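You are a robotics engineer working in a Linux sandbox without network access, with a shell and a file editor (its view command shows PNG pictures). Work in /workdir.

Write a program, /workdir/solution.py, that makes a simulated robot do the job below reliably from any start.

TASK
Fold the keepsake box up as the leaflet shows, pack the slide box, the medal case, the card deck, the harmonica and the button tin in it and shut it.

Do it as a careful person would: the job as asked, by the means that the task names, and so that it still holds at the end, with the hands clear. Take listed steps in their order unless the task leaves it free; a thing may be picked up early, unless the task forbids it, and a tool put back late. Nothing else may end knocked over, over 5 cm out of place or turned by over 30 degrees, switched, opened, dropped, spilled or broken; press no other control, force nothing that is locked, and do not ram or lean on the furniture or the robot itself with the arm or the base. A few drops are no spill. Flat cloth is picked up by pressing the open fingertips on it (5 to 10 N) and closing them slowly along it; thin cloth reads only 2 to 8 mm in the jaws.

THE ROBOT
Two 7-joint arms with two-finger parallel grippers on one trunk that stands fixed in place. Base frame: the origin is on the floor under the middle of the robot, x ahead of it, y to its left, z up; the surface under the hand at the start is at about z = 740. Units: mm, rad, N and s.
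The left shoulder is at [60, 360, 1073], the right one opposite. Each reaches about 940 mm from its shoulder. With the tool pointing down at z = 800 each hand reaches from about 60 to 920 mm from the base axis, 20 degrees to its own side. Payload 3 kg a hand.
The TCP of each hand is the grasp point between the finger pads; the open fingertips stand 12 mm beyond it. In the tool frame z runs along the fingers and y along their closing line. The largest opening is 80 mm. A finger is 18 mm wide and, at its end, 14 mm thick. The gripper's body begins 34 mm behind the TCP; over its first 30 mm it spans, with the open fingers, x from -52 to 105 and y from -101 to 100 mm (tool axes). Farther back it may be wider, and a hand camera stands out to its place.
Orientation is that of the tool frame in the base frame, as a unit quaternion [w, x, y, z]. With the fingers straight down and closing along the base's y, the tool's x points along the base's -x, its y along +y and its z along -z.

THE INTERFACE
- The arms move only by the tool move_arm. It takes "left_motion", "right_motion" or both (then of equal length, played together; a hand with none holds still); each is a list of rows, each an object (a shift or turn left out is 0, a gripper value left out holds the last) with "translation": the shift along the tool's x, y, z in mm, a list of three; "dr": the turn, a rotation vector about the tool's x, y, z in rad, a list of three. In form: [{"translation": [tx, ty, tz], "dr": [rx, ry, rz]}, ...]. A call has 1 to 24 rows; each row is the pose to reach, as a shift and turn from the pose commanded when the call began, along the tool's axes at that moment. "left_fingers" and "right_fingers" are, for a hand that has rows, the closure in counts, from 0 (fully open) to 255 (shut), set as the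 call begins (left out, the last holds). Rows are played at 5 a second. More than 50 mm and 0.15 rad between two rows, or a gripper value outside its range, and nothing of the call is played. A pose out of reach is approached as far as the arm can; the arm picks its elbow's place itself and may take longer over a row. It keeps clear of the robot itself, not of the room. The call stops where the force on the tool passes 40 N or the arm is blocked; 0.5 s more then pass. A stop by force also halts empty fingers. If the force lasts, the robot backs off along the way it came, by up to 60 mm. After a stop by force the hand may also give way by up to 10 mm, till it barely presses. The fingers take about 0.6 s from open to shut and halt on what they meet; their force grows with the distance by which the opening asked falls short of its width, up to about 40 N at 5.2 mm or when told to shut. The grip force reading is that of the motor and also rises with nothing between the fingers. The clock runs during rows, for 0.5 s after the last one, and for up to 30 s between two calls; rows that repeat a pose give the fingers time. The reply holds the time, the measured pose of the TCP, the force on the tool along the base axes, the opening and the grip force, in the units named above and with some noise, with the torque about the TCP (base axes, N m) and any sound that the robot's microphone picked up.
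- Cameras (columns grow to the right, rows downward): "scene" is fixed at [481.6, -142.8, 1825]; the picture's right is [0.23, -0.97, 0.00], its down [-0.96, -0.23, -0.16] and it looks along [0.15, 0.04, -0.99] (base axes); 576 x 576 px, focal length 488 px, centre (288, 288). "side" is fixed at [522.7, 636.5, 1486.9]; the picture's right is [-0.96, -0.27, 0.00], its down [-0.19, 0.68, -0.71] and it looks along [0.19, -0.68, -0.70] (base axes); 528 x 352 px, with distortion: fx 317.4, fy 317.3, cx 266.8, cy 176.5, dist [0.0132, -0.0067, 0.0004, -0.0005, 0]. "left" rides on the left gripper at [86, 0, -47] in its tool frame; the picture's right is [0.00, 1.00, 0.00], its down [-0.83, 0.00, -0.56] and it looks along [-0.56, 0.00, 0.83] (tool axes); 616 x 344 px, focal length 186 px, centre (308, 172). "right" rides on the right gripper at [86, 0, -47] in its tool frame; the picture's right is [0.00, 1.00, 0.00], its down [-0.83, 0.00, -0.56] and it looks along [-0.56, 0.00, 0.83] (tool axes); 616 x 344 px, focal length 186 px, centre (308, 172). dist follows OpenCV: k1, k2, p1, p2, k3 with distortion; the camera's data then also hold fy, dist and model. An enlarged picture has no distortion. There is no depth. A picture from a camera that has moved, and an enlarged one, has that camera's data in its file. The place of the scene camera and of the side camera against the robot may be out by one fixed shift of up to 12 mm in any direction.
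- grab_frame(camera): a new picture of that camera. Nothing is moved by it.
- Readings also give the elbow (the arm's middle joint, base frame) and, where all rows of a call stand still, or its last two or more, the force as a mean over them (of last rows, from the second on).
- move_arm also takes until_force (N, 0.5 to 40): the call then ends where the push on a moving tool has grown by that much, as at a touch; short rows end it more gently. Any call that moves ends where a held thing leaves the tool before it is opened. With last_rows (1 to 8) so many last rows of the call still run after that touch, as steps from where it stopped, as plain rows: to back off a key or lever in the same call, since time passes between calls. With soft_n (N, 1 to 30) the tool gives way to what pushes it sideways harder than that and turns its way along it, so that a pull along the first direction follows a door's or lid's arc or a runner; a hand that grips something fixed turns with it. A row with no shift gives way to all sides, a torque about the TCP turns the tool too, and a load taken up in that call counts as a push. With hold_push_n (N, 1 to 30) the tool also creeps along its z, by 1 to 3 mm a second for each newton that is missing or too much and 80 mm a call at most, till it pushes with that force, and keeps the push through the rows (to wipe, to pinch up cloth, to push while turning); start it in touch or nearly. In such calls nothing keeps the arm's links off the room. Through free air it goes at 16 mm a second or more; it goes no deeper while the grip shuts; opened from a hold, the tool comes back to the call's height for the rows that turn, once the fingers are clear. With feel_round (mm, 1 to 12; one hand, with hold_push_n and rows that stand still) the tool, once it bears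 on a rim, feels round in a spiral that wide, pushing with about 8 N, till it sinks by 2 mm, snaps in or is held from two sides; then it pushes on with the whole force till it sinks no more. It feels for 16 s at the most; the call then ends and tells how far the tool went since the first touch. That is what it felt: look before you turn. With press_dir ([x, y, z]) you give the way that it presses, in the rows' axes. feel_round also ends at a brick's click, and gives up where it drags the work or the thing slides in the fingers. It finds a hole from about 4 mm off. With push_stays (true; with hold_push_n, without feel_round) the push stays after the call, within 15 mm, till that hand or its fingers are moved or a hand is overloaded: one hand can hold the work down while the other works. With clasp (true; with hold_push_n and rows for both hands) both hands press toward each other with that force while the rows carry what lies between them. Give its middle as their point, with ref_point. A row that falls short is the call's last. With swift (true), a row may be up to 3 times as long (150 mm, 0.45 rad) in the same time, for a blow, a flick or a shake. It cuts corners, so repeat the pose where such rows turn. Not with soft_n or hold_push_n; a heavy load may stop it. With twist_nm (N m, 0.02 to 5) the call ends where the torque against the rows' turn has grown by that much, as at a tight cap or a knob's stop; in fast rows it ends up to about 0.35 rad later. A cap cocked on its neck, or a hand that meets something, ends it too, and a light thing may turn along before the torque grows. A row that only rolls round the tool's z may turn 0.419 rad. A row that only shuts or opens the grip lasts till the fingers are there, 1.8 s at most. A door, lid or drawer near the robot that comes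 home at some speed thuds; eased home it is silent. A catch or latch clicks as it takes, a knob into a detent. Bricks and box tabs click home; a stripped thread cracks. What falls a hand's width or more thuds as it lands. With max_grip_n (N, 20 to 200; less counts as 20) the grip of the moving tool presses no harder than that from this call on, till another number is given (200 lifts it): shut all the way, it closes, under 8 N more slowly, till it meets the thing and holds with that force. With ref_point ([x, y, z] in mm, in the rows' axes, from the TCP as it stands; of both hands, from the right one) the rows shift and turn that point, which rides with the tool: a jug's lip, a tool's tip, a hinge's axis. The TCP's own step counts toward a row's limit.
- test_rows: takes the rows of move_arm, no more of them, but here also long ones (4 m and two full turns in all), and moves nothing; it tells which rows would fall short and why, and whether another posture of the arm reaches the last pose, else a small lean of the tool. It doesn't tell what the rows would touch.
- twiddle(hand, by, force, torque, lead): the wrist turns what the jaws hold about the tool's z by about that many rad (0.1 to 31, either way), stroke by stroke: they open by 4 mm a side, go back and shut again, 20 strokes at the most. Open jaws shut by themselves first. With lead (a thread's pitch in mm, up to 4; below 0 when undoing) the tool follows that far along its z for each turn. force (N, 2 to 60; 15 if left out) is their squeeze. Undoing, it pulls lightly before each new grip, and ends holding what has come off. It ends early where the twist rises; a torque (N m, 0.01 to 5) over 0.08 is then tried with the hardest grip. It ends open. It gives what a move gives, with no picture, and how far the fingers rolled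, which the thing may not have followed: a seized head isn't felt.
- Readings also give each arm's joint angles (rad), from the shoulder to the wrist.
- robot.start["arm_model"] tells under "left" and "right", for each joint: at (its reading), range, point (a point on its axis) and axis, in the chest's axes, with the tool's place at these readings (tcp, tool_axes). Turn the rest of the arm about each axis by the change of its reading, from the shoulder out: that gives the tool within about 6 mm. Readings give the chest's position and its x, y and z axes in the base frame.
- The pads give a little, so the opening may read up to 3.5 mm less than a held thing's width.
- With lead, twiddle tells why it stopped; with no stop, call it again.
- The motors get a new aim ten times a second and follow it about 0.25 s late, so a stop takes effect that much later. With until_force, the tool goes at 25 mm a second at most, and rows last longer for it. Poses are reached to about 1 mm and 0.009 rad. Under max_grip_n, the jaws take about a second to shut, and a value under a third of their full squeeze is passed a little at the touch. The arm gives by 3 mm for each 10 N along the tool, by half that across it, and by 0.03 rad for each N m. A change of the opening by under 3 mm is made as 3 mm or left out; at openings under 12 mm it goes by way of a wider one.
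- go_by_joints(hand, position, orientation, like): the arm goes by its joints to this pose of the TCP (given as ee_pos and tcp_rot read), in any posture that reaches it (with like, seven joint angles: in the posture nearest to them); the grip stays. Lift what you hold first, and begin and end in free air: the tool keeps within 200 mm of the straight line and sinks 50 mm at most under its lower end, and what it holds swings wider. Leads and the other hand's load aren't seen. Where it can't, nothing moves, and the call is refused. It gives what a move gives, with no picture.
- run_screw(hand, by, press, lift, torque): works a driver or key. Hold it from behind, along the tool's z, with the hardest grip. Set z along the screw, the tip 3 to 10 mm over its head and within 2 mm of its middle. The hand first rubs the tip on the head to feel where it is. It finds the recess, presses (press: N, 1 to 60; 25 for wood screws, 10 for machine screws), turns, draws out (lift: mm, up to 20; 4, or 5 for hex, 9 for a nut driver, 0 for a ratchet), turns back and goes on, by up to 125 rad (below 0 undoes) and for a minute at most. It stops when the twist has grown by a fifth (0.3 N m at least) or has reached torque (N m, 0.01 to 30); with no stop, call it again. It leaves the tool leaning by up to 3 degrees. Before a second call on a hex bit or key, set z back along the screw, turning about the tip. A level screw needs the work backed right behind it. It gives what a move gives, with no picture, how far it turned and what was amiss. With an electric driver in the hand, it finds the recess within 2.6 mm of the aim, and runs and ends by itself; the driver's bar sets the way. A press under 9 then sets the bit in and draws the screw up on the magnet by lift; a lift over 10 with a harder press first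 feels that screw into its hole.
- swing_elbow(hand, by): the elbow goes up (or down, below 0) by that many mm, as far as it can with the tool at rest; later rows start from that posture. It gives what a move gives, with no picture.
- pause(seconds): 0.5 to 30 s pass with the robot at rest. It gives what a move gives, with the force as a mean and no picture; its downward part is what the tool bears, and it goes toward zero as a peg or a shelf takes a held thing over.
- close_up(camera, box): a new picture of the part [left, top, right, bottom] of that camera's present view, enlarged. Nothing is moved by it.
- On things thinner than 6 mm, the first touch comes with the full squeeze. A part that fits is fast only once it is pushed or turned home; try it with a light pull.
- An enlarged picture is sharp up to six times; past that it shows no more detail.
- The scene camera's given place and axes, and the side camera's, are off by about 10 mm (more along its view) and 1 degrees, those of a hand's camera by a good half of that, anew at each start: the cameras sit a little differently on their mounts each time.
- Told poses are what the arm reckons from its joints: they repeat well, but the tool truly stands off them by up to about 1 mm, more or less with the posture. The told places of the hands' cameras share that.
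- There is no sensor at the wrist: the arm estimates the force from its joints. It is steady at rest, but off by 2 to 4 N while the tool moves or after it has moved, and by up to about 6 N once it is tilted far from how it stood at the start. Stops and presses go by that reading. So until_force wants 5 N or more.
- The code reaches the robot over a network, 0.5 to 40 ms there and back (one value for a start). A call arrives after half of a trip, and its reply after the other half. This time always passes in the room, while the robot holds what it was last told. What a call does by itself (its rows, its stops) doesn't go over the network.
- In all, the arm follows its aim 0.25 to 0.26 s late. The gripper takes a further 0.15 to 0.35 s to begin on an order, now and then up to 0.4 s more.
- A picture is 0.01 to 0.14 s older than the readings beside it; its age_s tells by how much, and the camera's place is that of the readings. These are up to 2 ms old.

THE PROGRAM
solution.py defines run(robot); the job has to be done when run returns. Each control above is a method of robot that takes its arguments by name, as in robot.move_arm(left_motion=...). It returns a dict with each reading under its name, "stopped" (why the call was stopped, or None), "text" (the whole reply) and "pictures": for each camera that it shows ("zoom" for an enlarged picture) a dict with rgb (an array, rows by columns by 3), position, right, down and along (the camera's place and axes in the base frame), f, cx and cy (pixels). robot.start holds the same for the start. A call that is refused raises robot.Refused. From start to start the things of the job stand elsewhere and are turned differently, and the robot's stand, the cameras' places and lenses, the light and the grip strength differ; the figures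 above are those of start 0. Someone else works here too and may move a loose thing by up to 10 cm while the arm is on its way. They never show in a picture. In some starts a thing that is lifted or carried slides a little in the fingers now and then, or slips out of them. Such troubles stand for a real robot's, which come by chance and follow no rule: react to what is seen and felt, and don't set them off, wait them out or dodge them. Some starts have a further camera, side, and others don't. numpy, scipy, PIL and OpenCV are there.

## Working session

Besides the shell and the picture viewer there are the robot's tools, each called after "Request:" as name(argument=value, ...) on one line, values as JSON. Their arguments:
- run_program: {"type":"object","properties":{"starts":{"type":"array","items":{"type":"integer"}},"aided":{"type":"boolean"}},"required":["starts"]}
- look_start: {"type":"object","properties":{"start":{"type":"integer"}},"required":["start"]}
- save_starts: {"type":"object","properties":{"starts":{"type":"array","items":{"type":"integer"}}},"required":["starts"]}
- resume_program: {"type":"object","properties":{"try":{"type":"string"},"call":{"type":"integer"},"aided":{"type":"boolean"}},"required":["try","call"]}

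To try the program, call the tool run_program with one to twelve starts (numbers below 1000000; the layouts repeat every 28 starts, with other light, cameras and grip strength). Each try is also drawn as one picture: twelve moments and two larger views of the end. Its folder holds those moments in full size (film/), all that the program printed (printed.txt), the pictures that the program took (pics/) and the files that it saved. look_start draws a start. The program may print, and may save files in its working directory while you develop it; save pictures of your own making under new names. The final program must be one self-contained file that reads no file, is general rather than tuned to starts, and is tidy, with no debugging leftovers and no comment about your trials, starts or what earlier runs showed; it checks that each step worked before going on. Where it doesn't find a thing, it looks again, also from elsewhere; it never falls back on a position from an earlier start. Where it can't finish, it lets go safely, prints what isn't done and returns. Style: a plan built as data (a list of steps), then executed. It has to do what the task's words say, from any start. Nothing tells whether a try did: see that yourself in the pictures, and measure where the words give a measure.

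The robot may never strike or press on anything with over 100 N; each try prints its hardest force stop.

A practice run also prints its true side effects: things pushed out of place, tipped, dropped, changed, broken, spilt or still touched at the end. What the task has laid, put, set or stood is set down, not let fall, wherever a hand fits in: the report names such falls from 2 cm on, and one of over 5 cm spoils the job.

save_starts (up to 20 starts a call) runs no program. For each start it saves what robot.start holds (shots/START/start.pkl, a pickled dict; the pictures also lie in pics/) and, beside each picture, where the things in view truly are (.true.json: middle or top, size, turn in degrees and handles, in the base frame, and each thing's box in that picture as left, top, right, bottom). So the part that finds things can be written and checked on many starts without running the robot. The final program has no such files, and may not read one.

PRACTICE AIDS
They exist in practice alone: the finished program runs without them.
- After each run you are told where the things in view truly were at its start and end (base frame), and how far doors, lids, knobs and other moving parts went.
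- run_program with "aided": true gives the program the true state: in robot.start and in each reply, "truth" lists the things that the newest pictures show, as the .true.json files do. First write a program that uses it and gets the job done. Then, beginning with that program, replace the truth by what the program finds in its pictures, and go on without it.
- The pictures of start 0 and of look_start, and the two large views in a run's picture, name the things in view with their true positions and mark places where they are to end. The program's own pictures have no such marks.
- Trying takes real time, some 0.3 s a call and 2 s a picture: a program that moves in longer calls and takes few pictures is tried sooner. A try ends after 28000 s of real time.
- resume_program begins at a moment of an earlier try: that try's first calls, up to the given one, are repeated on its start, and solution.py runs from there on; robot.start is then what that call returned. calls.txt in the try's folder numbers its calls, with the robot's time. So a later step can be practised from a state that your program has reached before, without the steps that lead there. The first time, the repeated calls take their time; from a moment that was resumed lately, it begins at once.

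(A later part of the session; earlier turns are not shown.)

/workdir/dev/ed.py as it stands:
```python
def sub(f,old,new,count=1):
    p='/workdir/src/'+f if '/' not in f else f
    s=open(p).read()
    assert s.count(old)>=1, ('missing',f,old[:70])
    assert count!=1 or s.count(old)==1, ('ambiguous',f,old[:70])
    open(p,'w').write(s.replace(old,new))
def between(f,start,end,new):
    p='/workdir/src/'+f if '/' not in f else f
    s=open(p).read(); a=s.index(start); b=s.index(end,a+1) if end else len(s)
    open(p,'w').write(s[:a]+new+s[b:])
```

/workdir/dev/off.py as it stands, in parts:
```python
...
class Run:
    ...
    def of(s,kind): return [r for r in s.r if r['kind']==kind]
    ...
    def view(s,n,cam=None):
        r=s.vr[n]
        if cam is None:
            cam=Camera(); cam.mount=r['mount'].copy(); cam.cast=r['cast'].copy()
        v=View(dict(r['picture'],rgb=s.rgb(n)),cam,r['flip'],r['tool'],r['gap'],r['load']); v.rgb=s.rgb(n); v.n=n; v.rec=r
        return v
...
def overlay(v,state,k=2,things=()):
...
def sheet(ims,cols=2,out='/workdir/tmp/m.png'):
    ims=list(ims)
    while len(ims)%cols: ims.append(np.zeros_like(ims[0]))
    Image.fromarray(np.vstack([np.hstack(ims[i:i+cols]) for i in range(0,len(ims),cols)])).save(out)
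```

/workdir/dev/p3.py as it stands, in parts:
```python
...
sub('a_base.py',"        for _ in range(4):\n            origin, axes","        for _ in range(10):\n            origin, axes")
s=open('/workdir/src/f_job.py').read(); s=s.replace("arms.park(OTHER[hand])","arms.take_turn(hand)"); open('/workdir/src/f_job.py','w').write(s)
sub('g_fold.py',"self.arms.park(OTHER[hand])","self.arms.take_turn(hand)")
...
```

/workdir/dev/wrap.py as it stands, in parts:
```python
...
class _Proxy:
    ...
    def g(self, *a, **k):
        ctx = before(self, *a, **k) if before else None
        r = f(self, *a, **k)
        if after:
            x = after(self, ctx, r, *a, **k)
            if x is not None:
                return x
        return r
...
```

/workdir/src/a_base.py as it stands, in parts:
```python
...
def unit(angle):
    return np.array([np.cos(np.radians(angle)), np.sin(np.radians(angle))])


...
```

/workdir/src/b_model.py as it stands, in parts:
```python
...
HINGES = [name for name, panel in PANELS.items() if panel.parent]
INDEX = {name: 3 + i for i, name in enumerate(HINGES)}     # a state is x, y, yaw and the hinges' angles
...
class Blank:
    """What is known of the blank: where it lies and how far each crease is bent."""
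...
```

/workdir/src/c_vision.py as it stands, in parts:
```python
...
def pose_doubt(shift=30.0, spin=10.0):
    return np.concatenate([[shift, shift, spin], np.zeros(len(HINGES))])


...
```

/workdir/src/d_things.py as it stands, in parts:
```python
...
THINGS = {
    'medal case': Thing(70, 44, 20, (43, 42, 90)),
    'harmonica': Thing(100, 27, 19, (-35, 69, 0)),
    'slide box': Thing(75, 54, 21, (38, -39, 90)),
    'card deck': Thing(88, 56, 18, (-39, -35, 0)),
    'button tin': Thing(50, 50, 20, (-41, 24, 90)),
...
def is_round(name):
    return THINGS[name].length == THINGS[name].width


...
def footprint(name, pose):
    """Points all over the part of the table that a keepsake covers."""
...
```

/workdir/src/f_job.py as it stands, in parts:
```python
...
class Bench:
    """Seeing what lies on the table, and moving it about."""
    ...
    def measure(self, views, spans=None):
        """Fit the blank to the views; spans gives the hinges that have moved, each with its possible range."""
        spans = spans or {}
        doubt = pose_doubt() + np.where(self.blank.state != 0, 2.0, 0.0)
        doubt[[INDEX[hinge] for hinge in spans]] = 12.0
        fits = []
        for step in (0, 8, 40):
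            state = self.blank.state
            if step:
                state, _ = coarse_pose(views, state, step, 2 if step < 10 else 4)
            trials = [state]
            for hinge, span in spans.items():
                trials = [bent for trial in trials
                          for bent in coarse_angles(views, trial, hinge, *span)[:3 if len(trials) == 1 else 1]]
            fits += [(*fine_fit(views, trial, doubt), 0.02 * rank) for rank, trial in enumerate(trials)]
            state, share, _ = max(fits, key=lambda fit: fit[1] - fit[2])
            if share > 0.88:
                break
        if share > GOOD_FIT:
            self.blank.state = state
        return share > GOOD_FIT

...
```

```bash
cd /workdir/dev; python3 -c "
from off import *
import re
for run in ('087_start1','087_start2','087_start4','087_start6','087_start8'):
  r=Run(run); n0=[s['n'] for s in r.of('step') if s['number']==23][0]
  print(run)
  M=[m for m in r.of('move') if m['n']>n0][1:28]
  for i,m in enumerate(M):
    t=m['truth']; g=lambda k:(re.search(k+r'=(-?\d+)',t) or [0,'?'])[1]
    print(f\"{m['hand'][0]}[{' '.join(t.split()[1:4])}] {g('BW')}/{g('LID')}/{g(' FL')} F{np.linalg.norm(m['F']):.0f}\",end=' | ')
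  print()
"
```

```text
087_start1
r[630 -205 0] ?/?/49 F3 | r[631 -205 0] ?/?/68 F2 | r[631 -206 0] 31/28/47 F5 | r[634 -213 1] 76/23/41 F6 | l[633 -217 0] 76/21/42 F4 | l[633 -217 0] 77/20/42 F3 | r[633 -217 0] 75/20/46 F5 | r[633 -217 0] 76/19/46 F6 | r[633 -217 0] 76/19/46 F3 | r[633 -217 0] 90/26/46 F5 | l[633 -217 0] 90/26/46 F2 | r[633 -217 0] 90/70/46 F3 | r[633 -217 0] 90/69/47 F1 | r[633 -217 0] 87/74/51 F2 | r[633 -215 1] 86/78/53 F2 | r[633 -209 1] 86/79/54 F3 | r[632 -205 1] 86/80/59 F3 | r[633 -203 1] 86/81/73 F8 | r[633 -202 1] 87/82/75 F11 | r[633 -201 1] 87/82/76 F14 | r[633 -201 1] 87/82/75 F22 | r[632 -201 1] 90/81/72 F6 | r[632 -203 1] 90/70/70 F1 | r[617 -201 -4] 85/72/113 F10 | r[615 -197 -5] 88/82/93 F5 | r[612 -204 -5] 88/93/87 F5 | r[612 -204 -5] 88/93/87 F4 | 
087_start2
r[620 -204 0] ?/?/53 F6 | r[620 -206 0] ?/?/65 F3 | r[620 -205 0] 45/13/47 F3 | r[620 -212 0] 87/10/43 F2 | l[620 -214 0] 88/8/44 F1 | l[620 -214 0] 88/7/44 F1 | r[620 -214 0] 86/6/46 F2 | r[620 -214 0] 86/6/46 F3 | r[620 -214 0] 86/6/46 F1 | r[620 -214 0] 90/27/46 F2 | l[620 -214 0] 90/26/46 F2 | r[620 -214 0] 90/69/46 F1 | r[620 -214 0] 90/69/46 F1 | r[620 -214 0] 90/70/50 F1 | r[620 -214 0] 86/76/52 F3 | r[619 -208 0] 86/78/57 F2 | r[619 -207 0] 86/78/74 F5 | r[619 -205 1] 86/79/92 F9 | r[619 -205 1] 86/82/92 F8 | r[619 -205 1] 87/85/91 F6 | r[619 -206 0] 87/86/91 F5 | r[619 -208 0] 87/87/91 F2 | r[619 -208 0] 87/87/91 F2 | r[619 -208 0] 87/87/91 F1 | r[619 -208 0] 87/87/91 F1 | r[619 -208 0] 88/93/87 F3 | r[619 -208 0] 88/93/87 F1 | 
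087_start4
r[618 -205 0] ?/?/65 F1 | r[619 -205 0] ?/?/77 F1 | r[619 -205 0] 44/13/53 F3 | r[621 -208 1] 87/10/43 F3 | l[621 -212 1] 88/8/44 F4 | l[621 -213 1] 88/8/44 F3 | r[621 -213 1] 85/6/52 F2 | r[621 -213 1] 85/6/52 F4 | r[621 -213 1] 85/6/52 F1 | r[621 -213 1] 90/26/52 F0 | l[621 -213 1] 90/26/52 F3 | r[621 -213 1] 90/69/52 F1 | r[621 -213 1] 90/69/53 F1 | r[621 -213 1] 90/70/60 F1 | r[621 -213 1] 86/76/64 F1 | r[620 -208 1] 86/77/69 F1 | r[620 -206 2] 86/77/79 F3 | r[620 -205 2] 86/78/102 F4 | r[620 -205 2] 86/81/102 F4 | r[620 -204 1] 87/84/95 F4 | r[620 -204 1] 87/86/94 F2 | r[620 -206 1] 87/86/91 F1 | r[620 -206 1] 87/86/91 F0 | r[620 -206 1] 87/86/91 F2 | r[620 -206 1] 87/86/91 F1 | r[620 -206 1] 88/93/87 F2 | r[620 -206 1] 88/93/87 F1 | 
087_start6
r[619 -205 0] ?/?/64 F2 | r[619 -206 0] ?/?/78 F3 | r[619 -206 0] 44/13/53 F1 | r[621 -209 1] 87/10/43 F2 | l[621 -210 1] 88/9/44 F3 | l[621 -211 1] 88/8/44 F2 | r[621 -211 1] 87/7/51 F2 | r[621 -211 1] 87/6/51 F1 | r[621 -211 1] 87/6/51 F2 | r[621 -211 1] 90/28/52 F3 | l[621 -211 1] 90/28/52 F1 | r[621 -211 1] 90/70/52 F2 | r[621 -211 1] 90/70/52 F3 | r[621 -211 1] 90/70/52 F3 | r[621 -211 1] 88/73/64 F4 | r[621 -209 1] 86/77/71 F4 | r[621 -208 1] 86/77/84 F5 | r[622 -207 1] 86/78/106 F6 | r[621 -207 1] 86/81/105 F5 | r[621 -207 1] 87/84/102 F2 | r[621 -207 1] 87/85/96 F4 | r[621 -208 1] 87/86/91 F3 | r[621 -208 1] 87/86/91 F2 | r[621 -208 1] 87/86/91 F2 | r[621 -208 1] 87/86/91 F3 | r[621 -208 1] 88/93/87 F3 | r[621 -208 1] 88/93/87 F3 | 
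087_start8
r[621 -205 0] ?/?/58 F2 | r[621 -206 0] ?/?/71 F2 | r[622 -206 0] 44/13/50 F1 | r[622 -209 0] 87/10/42 F4 | l[622 -210 0] 88/8/43 F2 | l[622 -210 0] 89/8/44 F3 | r[622 -210 0] 87/6/47 F4 | r[622 -210 0] 88/6/47 F5 | r[622 -210 0] 88/6/47 F2 | r[622 -210 0] 90/28/47 F2 | l[622 -210 0] 90/28/47 F2 | r[622 -210 0] 90/70/47 F1 | r[622 -210 0] 90/70/47 F2 | r[622 -210 0] 90/70/49 F2 | r[622 -210 0] 88/74/58 F2 | r[622 -208 1] 86/76/64 F2 | r[622 -207 1] 86/76/80 F4 | r[622 -206 1] 86/77/100 F6 | r[622 -206 1] 86/80/100 F7 | r[622 -206 1] 87/83/98 F7 | r[622 -206 1] 87/85/91 F6 | r[622 -207 0] 87/85/91 F3 | r[622 -207 0] 87/85/91 F2 | r[622 -207 0] 87/85/91 F1 | r[622 -207 0] 87/85/91 F3 | r[622 -207 0] 88/93/87 F3 | r[622 -207 0] 88/93/87 F3 | 
```

```bash
cd /workdir/dev; python3 -c "
from off import *
ims=[]
for run,ns in (('087_start4',(1127,1071)),('087_start2',(1192,)),('087_start7',(1203,1083)),('087_start8',(822,))):
  r=Run(run)
  for s in r.of('measure'):
    if s['n'] in ns:
        ims.append(overlay(r.view(s['views'][-1]),s['state'],1.4))
sheet(ims,2)
"
```

```text
(no output)
```

View /workdir/tmp/m.png

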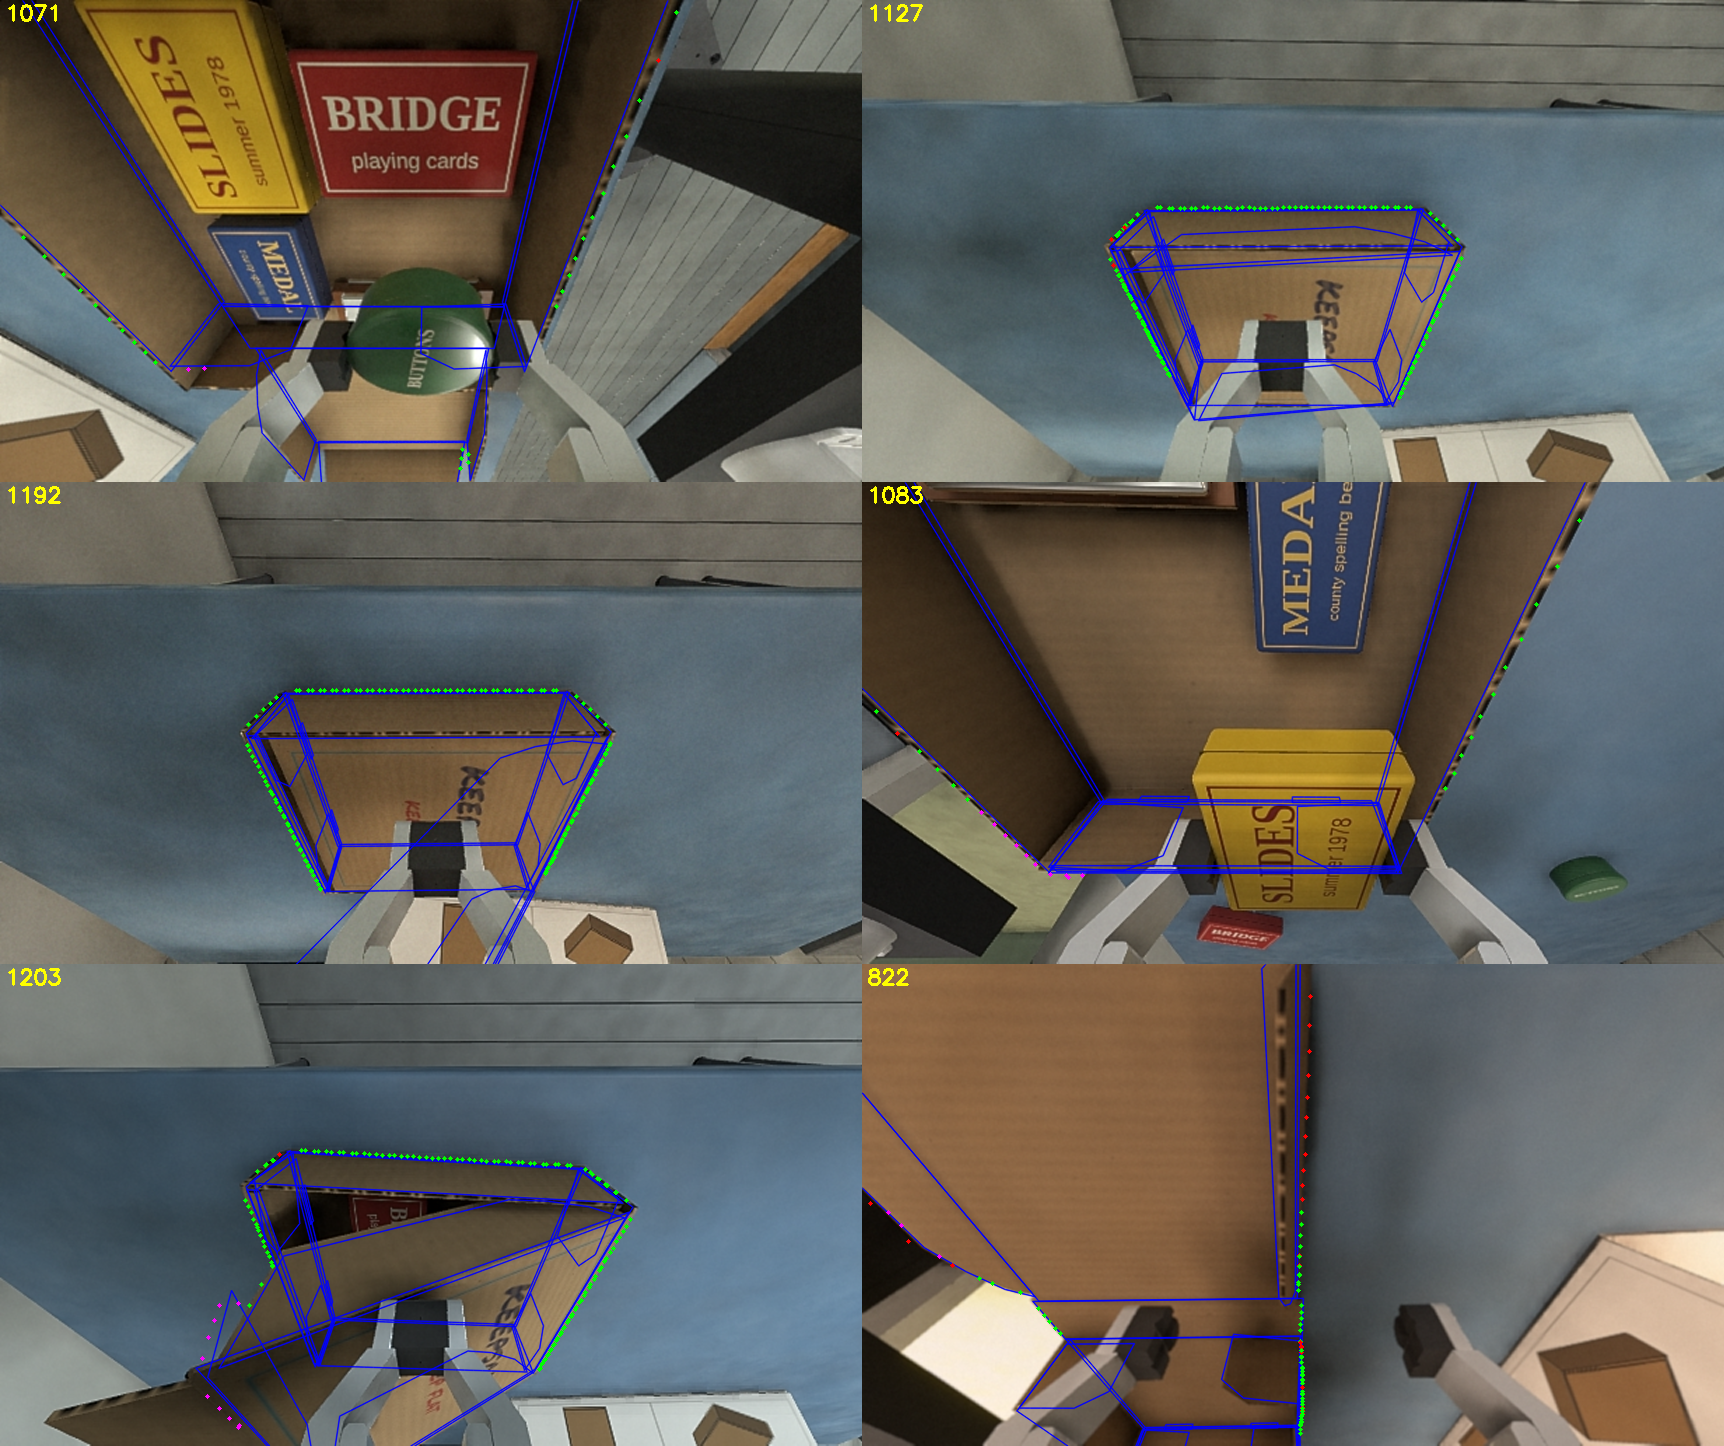

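```bash
cd /workdir; for p in 2:1066 7:1103 8:1009; do s=${p%:*}; n=${p#*:}; grep -B7 -A9 "^#$n .*> seek" runs/087_start$s/log.txt | sed -e 's/ T [0-9].*//; s/ | .*//' | cut -c1-130; echo; done; grep -h "sight" runs/087_start*/log.txt | grep -E "FAILED|\[0\.[0-5][0-9]?\]" | cut -c1-120; cat runs/087_start2/printed.txt | head -5; ls runs/087_start2
```

```text
#1045 1338s  > draw_near right harmonica
#1053 1346s  < draw_near
#1057 1350s   sight harmonica ok [ 805.  -377.4   69.8] err [-0.   0.6  0.8] [0.97]
#1057 1350s  > take right harmonica
#1060 1356s  < take True
#1062 1358s   STOP move_arm stopped in row 2 (right hand): the held thing left the tool; the commanded pose is now the meas |
#1066 1363s   measure ok [0.85, 0.85, 0.85] 0.2s at 601 -35 0.6 err 0.4 -0.9 -0.4
#1066 1363s  > seek harmonica
#1070 1368s   sight harmonica ok [ 828.9 -380.5   82.5] err [-0.1  0.5 -0.5] [0.91]
#1070 1368s  < seek
#1073 1372s   sight harmonica ok [ 828.8 -381.4   82.5] err [-0.2 -0.4 -0.5] [0.98]
#1073 1372s  > take right harmonica
#1076 1378s  < take True
#1081 1384s   measure ok [0.9] 0.0s at 601 -35 0.6 err 0.2 -1.1 -0.4
#1082 1385s  > lower right harmonica
#1085 1391s  < lower True
#1087 1392s   sight harmonica ok [566.3  32.4   0. ] err [-0.7 -0.6  0. ] [0.76]

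#1089 1363s   sight slide box ok [629.  -73.5  88.5] err [ 1.  -0.5 -0.5] [1.01]
#1089 1363s STEP 20 pack the card deck (real 1463)
#1094 1370s   sight card deck ok [ 562.8 -368.4  -25.5] err [-0.2  0.6 -0.5] [0.99]
#1094 1370s  > take right card deck
#1097 1376s  < take True
#1100 1379s   STOP move_arm stopped in row 6 (right hand): the held thing left the tool; the commanded pose is now the meas |
#1103 1381s   measure ok [0.97] 0.0s at 590 -35 -0.8 err 0.1 -1.0 0.2
#1103 1381s  > seek card deck
#1107 1386s   sight card deck ok [ 557.9 -236.7  -16.5] err [-0.1  1.3 -1.5] [0.98]
#1107 1386s  < seek
#1110 1388s   sight card deck ok [ 558.  -237.3  -15. ] err [-0.   0.7  0. ] [0.98]
#1110 1388s  > take right card deck
#1113 1394s  < take True
#1118 1398s   measure ok [0.95] 0.1s at 591 -35 -0.9 err 0.6 -0.9 0.1
#1119 1399s  > lower right card deck
#1120 1403s   STOP move_arm stopped in row 13 (right hand): the force on the tool changed by as much as was asked; the comm |
#1122 1406s  < lower True

#996 1300s   measure ok [0.88] 0.1s at 601 -37 -2.2 err 0.3 -1.7 -0.2
#996 1300s STEP 17 pack the medal case (real 1458)
#1000 1305s   sight medal case ok [715.4 524.4 117.8] err [0.4 0.4 0.8] [0.88]
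#1000 1305s  > take left medal case
#1003 1311s  < take True
#1006 1314s   STOP move_arm stopped in row 5 (left hand): the held thing left the tool; the commanded pose is now the measu |
#1009 1318s   measure ok [0.9] 0.0s at 601 -35 -2.1 err 0.3 -0.4 -0.1
#1009 1318s  > seek medal case
#1013 1323s   sight medal case ok [695.  415.5 104.2] err [-1.   1.5  0.2] [0.86]
#1013 1323s  < seek
#1016 1327s   sight medal case ok [696.2 414.4 105. ] err [0.2 0.4 1. ] [0.89]
#1016 1327s  > take left medal case
#1019 1332s  < take True
#1024 1338s   measure ok [0.88] 0.0s at 600 -34 -2.6 err -0.8 0.6 -0.6
#1025 1339s  > lower left medal case
#1028 1345s  < lower True
#1030 1346s   sight medal case ok [644.7   5.9  87. ] err [ 0.7 -0.1  0. ] [0.75]

#52 61s   sight harmonica FAILED [nan nan nan] err [nan nan nan] [0.0, 0.36]
DONE call 1193 t 1567 real 1667
calls.txt
film
film.png
log.txt
pics
printed.txt
rec.pkl
solution.py
```

```bash
cd /workdir/dev; cat > remeasure.py <<'E'
"""remeasure.py RUN... : re-fit all recorded measures with the present code; prints the bad ones"""
import sys
from off import *
from multiprocessing import Pool
def one(name):
    r=Run(name); out=[]; E=[]
    steps=[(s['n'],s['number']) for s in r.of('step')]
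    for s in r.of('measure'):
        b=Bench.__new__(Bench); b.blank=Blank(); b.blank.state=s['prior'].copy()
        try: views=[r.view(n) for n in s['views']]
        except KeyError: continue
        ok=b.measure(views,s['spans']); e=b.blank.state-s['true']; st=max([k for n,k in steps if n<s['n']],default=0)
        e[INDEX['wall top']]+=e[INDEX['inner wall']]; e[INDEX['inner wall']]=0
        E.append(np.nan_to_num(abs(e[:3])))
        lim=np.r_[3,4,1.5,[7 if h in (s['spans'] or {}) and 'ear' not in h else 20 for h in HINGES]]
        if not ok or (abs(e)>lim).any(): out.append(f"{name} #{s['n']} step {st} ok={ok} {e[:3]} "+' '.join(f'{h}:{e[INDEX[h]]:.0f}' for h in HINGES if abs(e[INDEX[h]])>lim[INDEX[h]]))
    return '\n'.join(out+[f'{name} n={len(E)} mean {np.mean(E,0).round(2).tolist()}'])
if __name__=='__main__':
    for o in Pool(4).map(one,sys.argv[1:]): print(o)
E
nproc; R="087_start1 087_start2 087_start4 087_start6 087_start7 087_start8 085_start0 085_start3 085_start10 085_start12"; time python3 remeasure.py $R > /tmp/a.txt; python3 - <<'E'
from ed import *
sub('f_job.py',"doubt = pose_doubt() + np.where","doubt = pose_doubt(2.5, 0.8) + np.where")
sub('f_job.py',"0.02 * rank","0.05 * rank")
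E
python3 remeasure.py $R > /tmp/b.txt; cat /tmp/a.txt; echo; cat /tmp/b.txt
```

```text
2
087_start1 #705 step 14 ok=True [-0.2 -4.2  0.2] 
087_start1 #1046 step 19 ok=True [-0.8 -5.1 -0.1] 
087_start1 n=63 mean [0.93, 1.27, 0.24]
087_start2 #1192 step 24 ok=True [ 0.3 -1.7  0.2] lid:-46
087_start2 n=62 mean [0.78, 1.07, 0.27]
087_start4 #1071 step 21 ok=True [  2.  -20.8  -0.3] 
087_start4 n=59 mean [0.59, 1.12, 0.27]
087_start6 n=62 mean [0.49, 0.65, 0.28]
087_start7 #1083 step 19 ok=True [ 0.3 -8.3 -0.1] 
087_start7 #1203 step 24 ok=True [-0.1 -0.6  0.3] flap:68
087_start7 n=59 mean [0.38, 0.84, 0.3]
087_start8 #797 step 14 ok=True [3.9 1.  1.7] far wing:-7
087_start8 #822 step 14 ok=True [4.2 0.5 1.7] 
087_start8 n=62 mean [1.0, 0.77, 0.38]
085_start0 #152 step 5 ok=True [ 0.6 -4.5 -0.3] 
085_start0 #178 step 5 ok=True [-0.3 -4.5  0.2] 
085_start0 #231 step 7 ok=True [-0.  -4.8  0.4] 
085_start0 #274 step 7 ok=True [-0.8 -4.3  0.1] 
085_start0 #300 step 7 ok=True [-0.5 -4.8 -0.6] 
085_start0 #317 step 8 ok=True [-0.8 -4.1 -0.6] 
085_start0 #1040 step 18 ok=True [ 0.4 -4.3 -0.1] 
085_start0 n=49 mean [0.75, 2.18, 0.29]
085_start3 n=60 mean [0.87, 0.78, 0.3]
085_start10 #1130 step 23 ok=True [ 1.6 -0.3 -0. ] flap:9
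085_start10 #1137 step 23 ok=True [ 1.7 -0.  -0. ] flap:11
085_start10 #1144 step 23 ok=True [1.6 0.  0. ] flap:12
085_start10 n=61 mean [0.7, 0.69, 0.27]
085_start12 #87 step 5 ok=True [-0.2  4.4  0.3] 
085_start12 #114 step 5 ok=True [-0.4  4.2  0.5] 
085_start12 #150 step 5 ok=True [-0.5  4.   0.5] 
085_start12 #229 step 7 ok=True [ 0.2  4.4 -0. ] 
085_start12 #268 step 7 ok=True [-0.8  4.1 -0.2] 
085_start12 n=56 mean [0.53, 1.34, 0.23]

087_start1 #705 step 14 ok=True [-0.3 -4.2  0.2] 
087_start1 #1046 step 19 ok=True [-0.9 -4.1  0.2] 
087_start1 n=63 mean [0.92, 1.28, 0.25]
087_start2 n=62 mean [0.78, 1.08, 0.27]
087_start4 n=59 mean [0.59, 0.79, 0.27]
087_start6 #753 step 14 ok=True [-0. -0. -0.] far wing:-9
087_start6 n=62 mean [0.49, 0.64, 0.28]
087_start7 #1083 step 19 ok=False [ 0.6 -0.5  0. ] 
087_start7 #1203 step 24 ok=True [-0.1 -0.6  0.3] flap:68
087_start7 n=59 mean [0.39, 0.7, 0.29]
087_start8 #797 step 14 ok=True [3.8 0.9 1.6] far wing:-7
087_start8 #822 step 14 ok=True [4.1 0.5 1.7] 
087_start8 n=62 mean [1.0, 0.78, 0.37]
085_start0 #152 step 5 ok=True [ 0.6 -4.4 -0.3] 
085_start0 #178 step 5 ok=True [-0.3 -4.4  0.2] 
085_start0 #231 step 7 ok=True [-0.  -4.7  0.4] 
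085_start0 #274 step 7 ok=True [-0.8 -4.3  0.1] 
085_start0 #300 step 7 ok=True [-0.4 -4.8 -0.6] 
085_start0 #317 step 8 ok=True [-0.8 -4.  -0.6] 
085_start0 #1040 step 18 ok=True [ 0.4 -4.1 -0.1] 
085_start0 n=49 mean [0.75, 2.17, 0.29]
085_start3 #1154 step 23 ok=True [ 1.5  0.5 -0.1] flap:-14
085_start3 n=60 mean [0.86, 0.79, 0.3]
085_start10 #1130 step 23 ok=True [ 1.6 -0.2 -0. ] flap:9
085_start10 #1137 step 23 ok=True [ 1.7 -0.1 -0.1] flap:10
085_start10 #1144 step 23 ok=True [ 1.7  0.  -0. ] flap:12
085_start10 n=61 mean [0.7, 0.68, 0.27]
085_start12 #87 step 5 ok=True [-0.2  4.3  0.3] 
085_start12 #114 step 5 ok=True [-0.4  4.3  0.5] 
085_start12 #150 step 5 ok=True [-0.5  4.1  0.5] 
085_start12 #229 step 7 ok=True [ 0.2  4.3 -0. ] 
085_start12 #268 step 7 ok=True [-0.8  4.1 -0.2] 
085_start12 n=56 mean [0.5, 1.33, 0.24]
real	1m42.803s
user	2m4.851s
sys	0m3.204s
```

```bash
cd /workdir/dev; python3 -c "
from off import *
import json
ims=[]
S=sorted(int(os.path.basename(d)) for d in glob.glob('/workdir/shots/*'))
print(S)
for s in S:
    st=pickle.load(open(f'/workdir/shots/{s}/start.pkl','rb'))
    im=np.array(st['pictures']['side' if 0 else 'scene']['rgb']); im=cv2.resize(im,(200,200),interpolation=cv2.INTER_AREA); cv2.putText(im,str(s),(3,15),0,.5,(255,255,0),2); ims.append(im)
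    tr={t['name']:t for t in json.load(open(f'/workdir/shots/{s}/pics/000_scene.true.json'))['things']}
    P={n:np.array([*tr[n]['centre'][:2],tr[n]['yaw']]) for n in THINGS if n in tr}
    room=min(np.linalg.norm((P[n][:2]+np.outer([-1,1],unit(P[n][2]+90))*(THINGS[n].width/2+16))[:,None]-footprint(o,P[o]),axis=2).min() for n in P for o in P if o!=n and not is_round(n))
    print(s,round(room),end='; ')
sheet(ims,7)
"
```

```text
[0, 1, 2, 3, 4, 5, 6, 7, 8, 9, 10, 11, 12, 13, 28, 29, 30, 31, 32, 33, 34, 35, 36, 37, 38, 39, 40, 41]
0 61; 1 58; 2 87; 3 69; 4 18; 5 91; 6 99; 7 128; 8 68; 9 40; 10 88; 11 58; 12 90; 13 66; 28 61; 29 58; 30 87; 31 69; 32 18; 33 91; 34 99; 35 128; 36 68; 37 40; 38 88; 39 58; 40 90; 41 66; 
```

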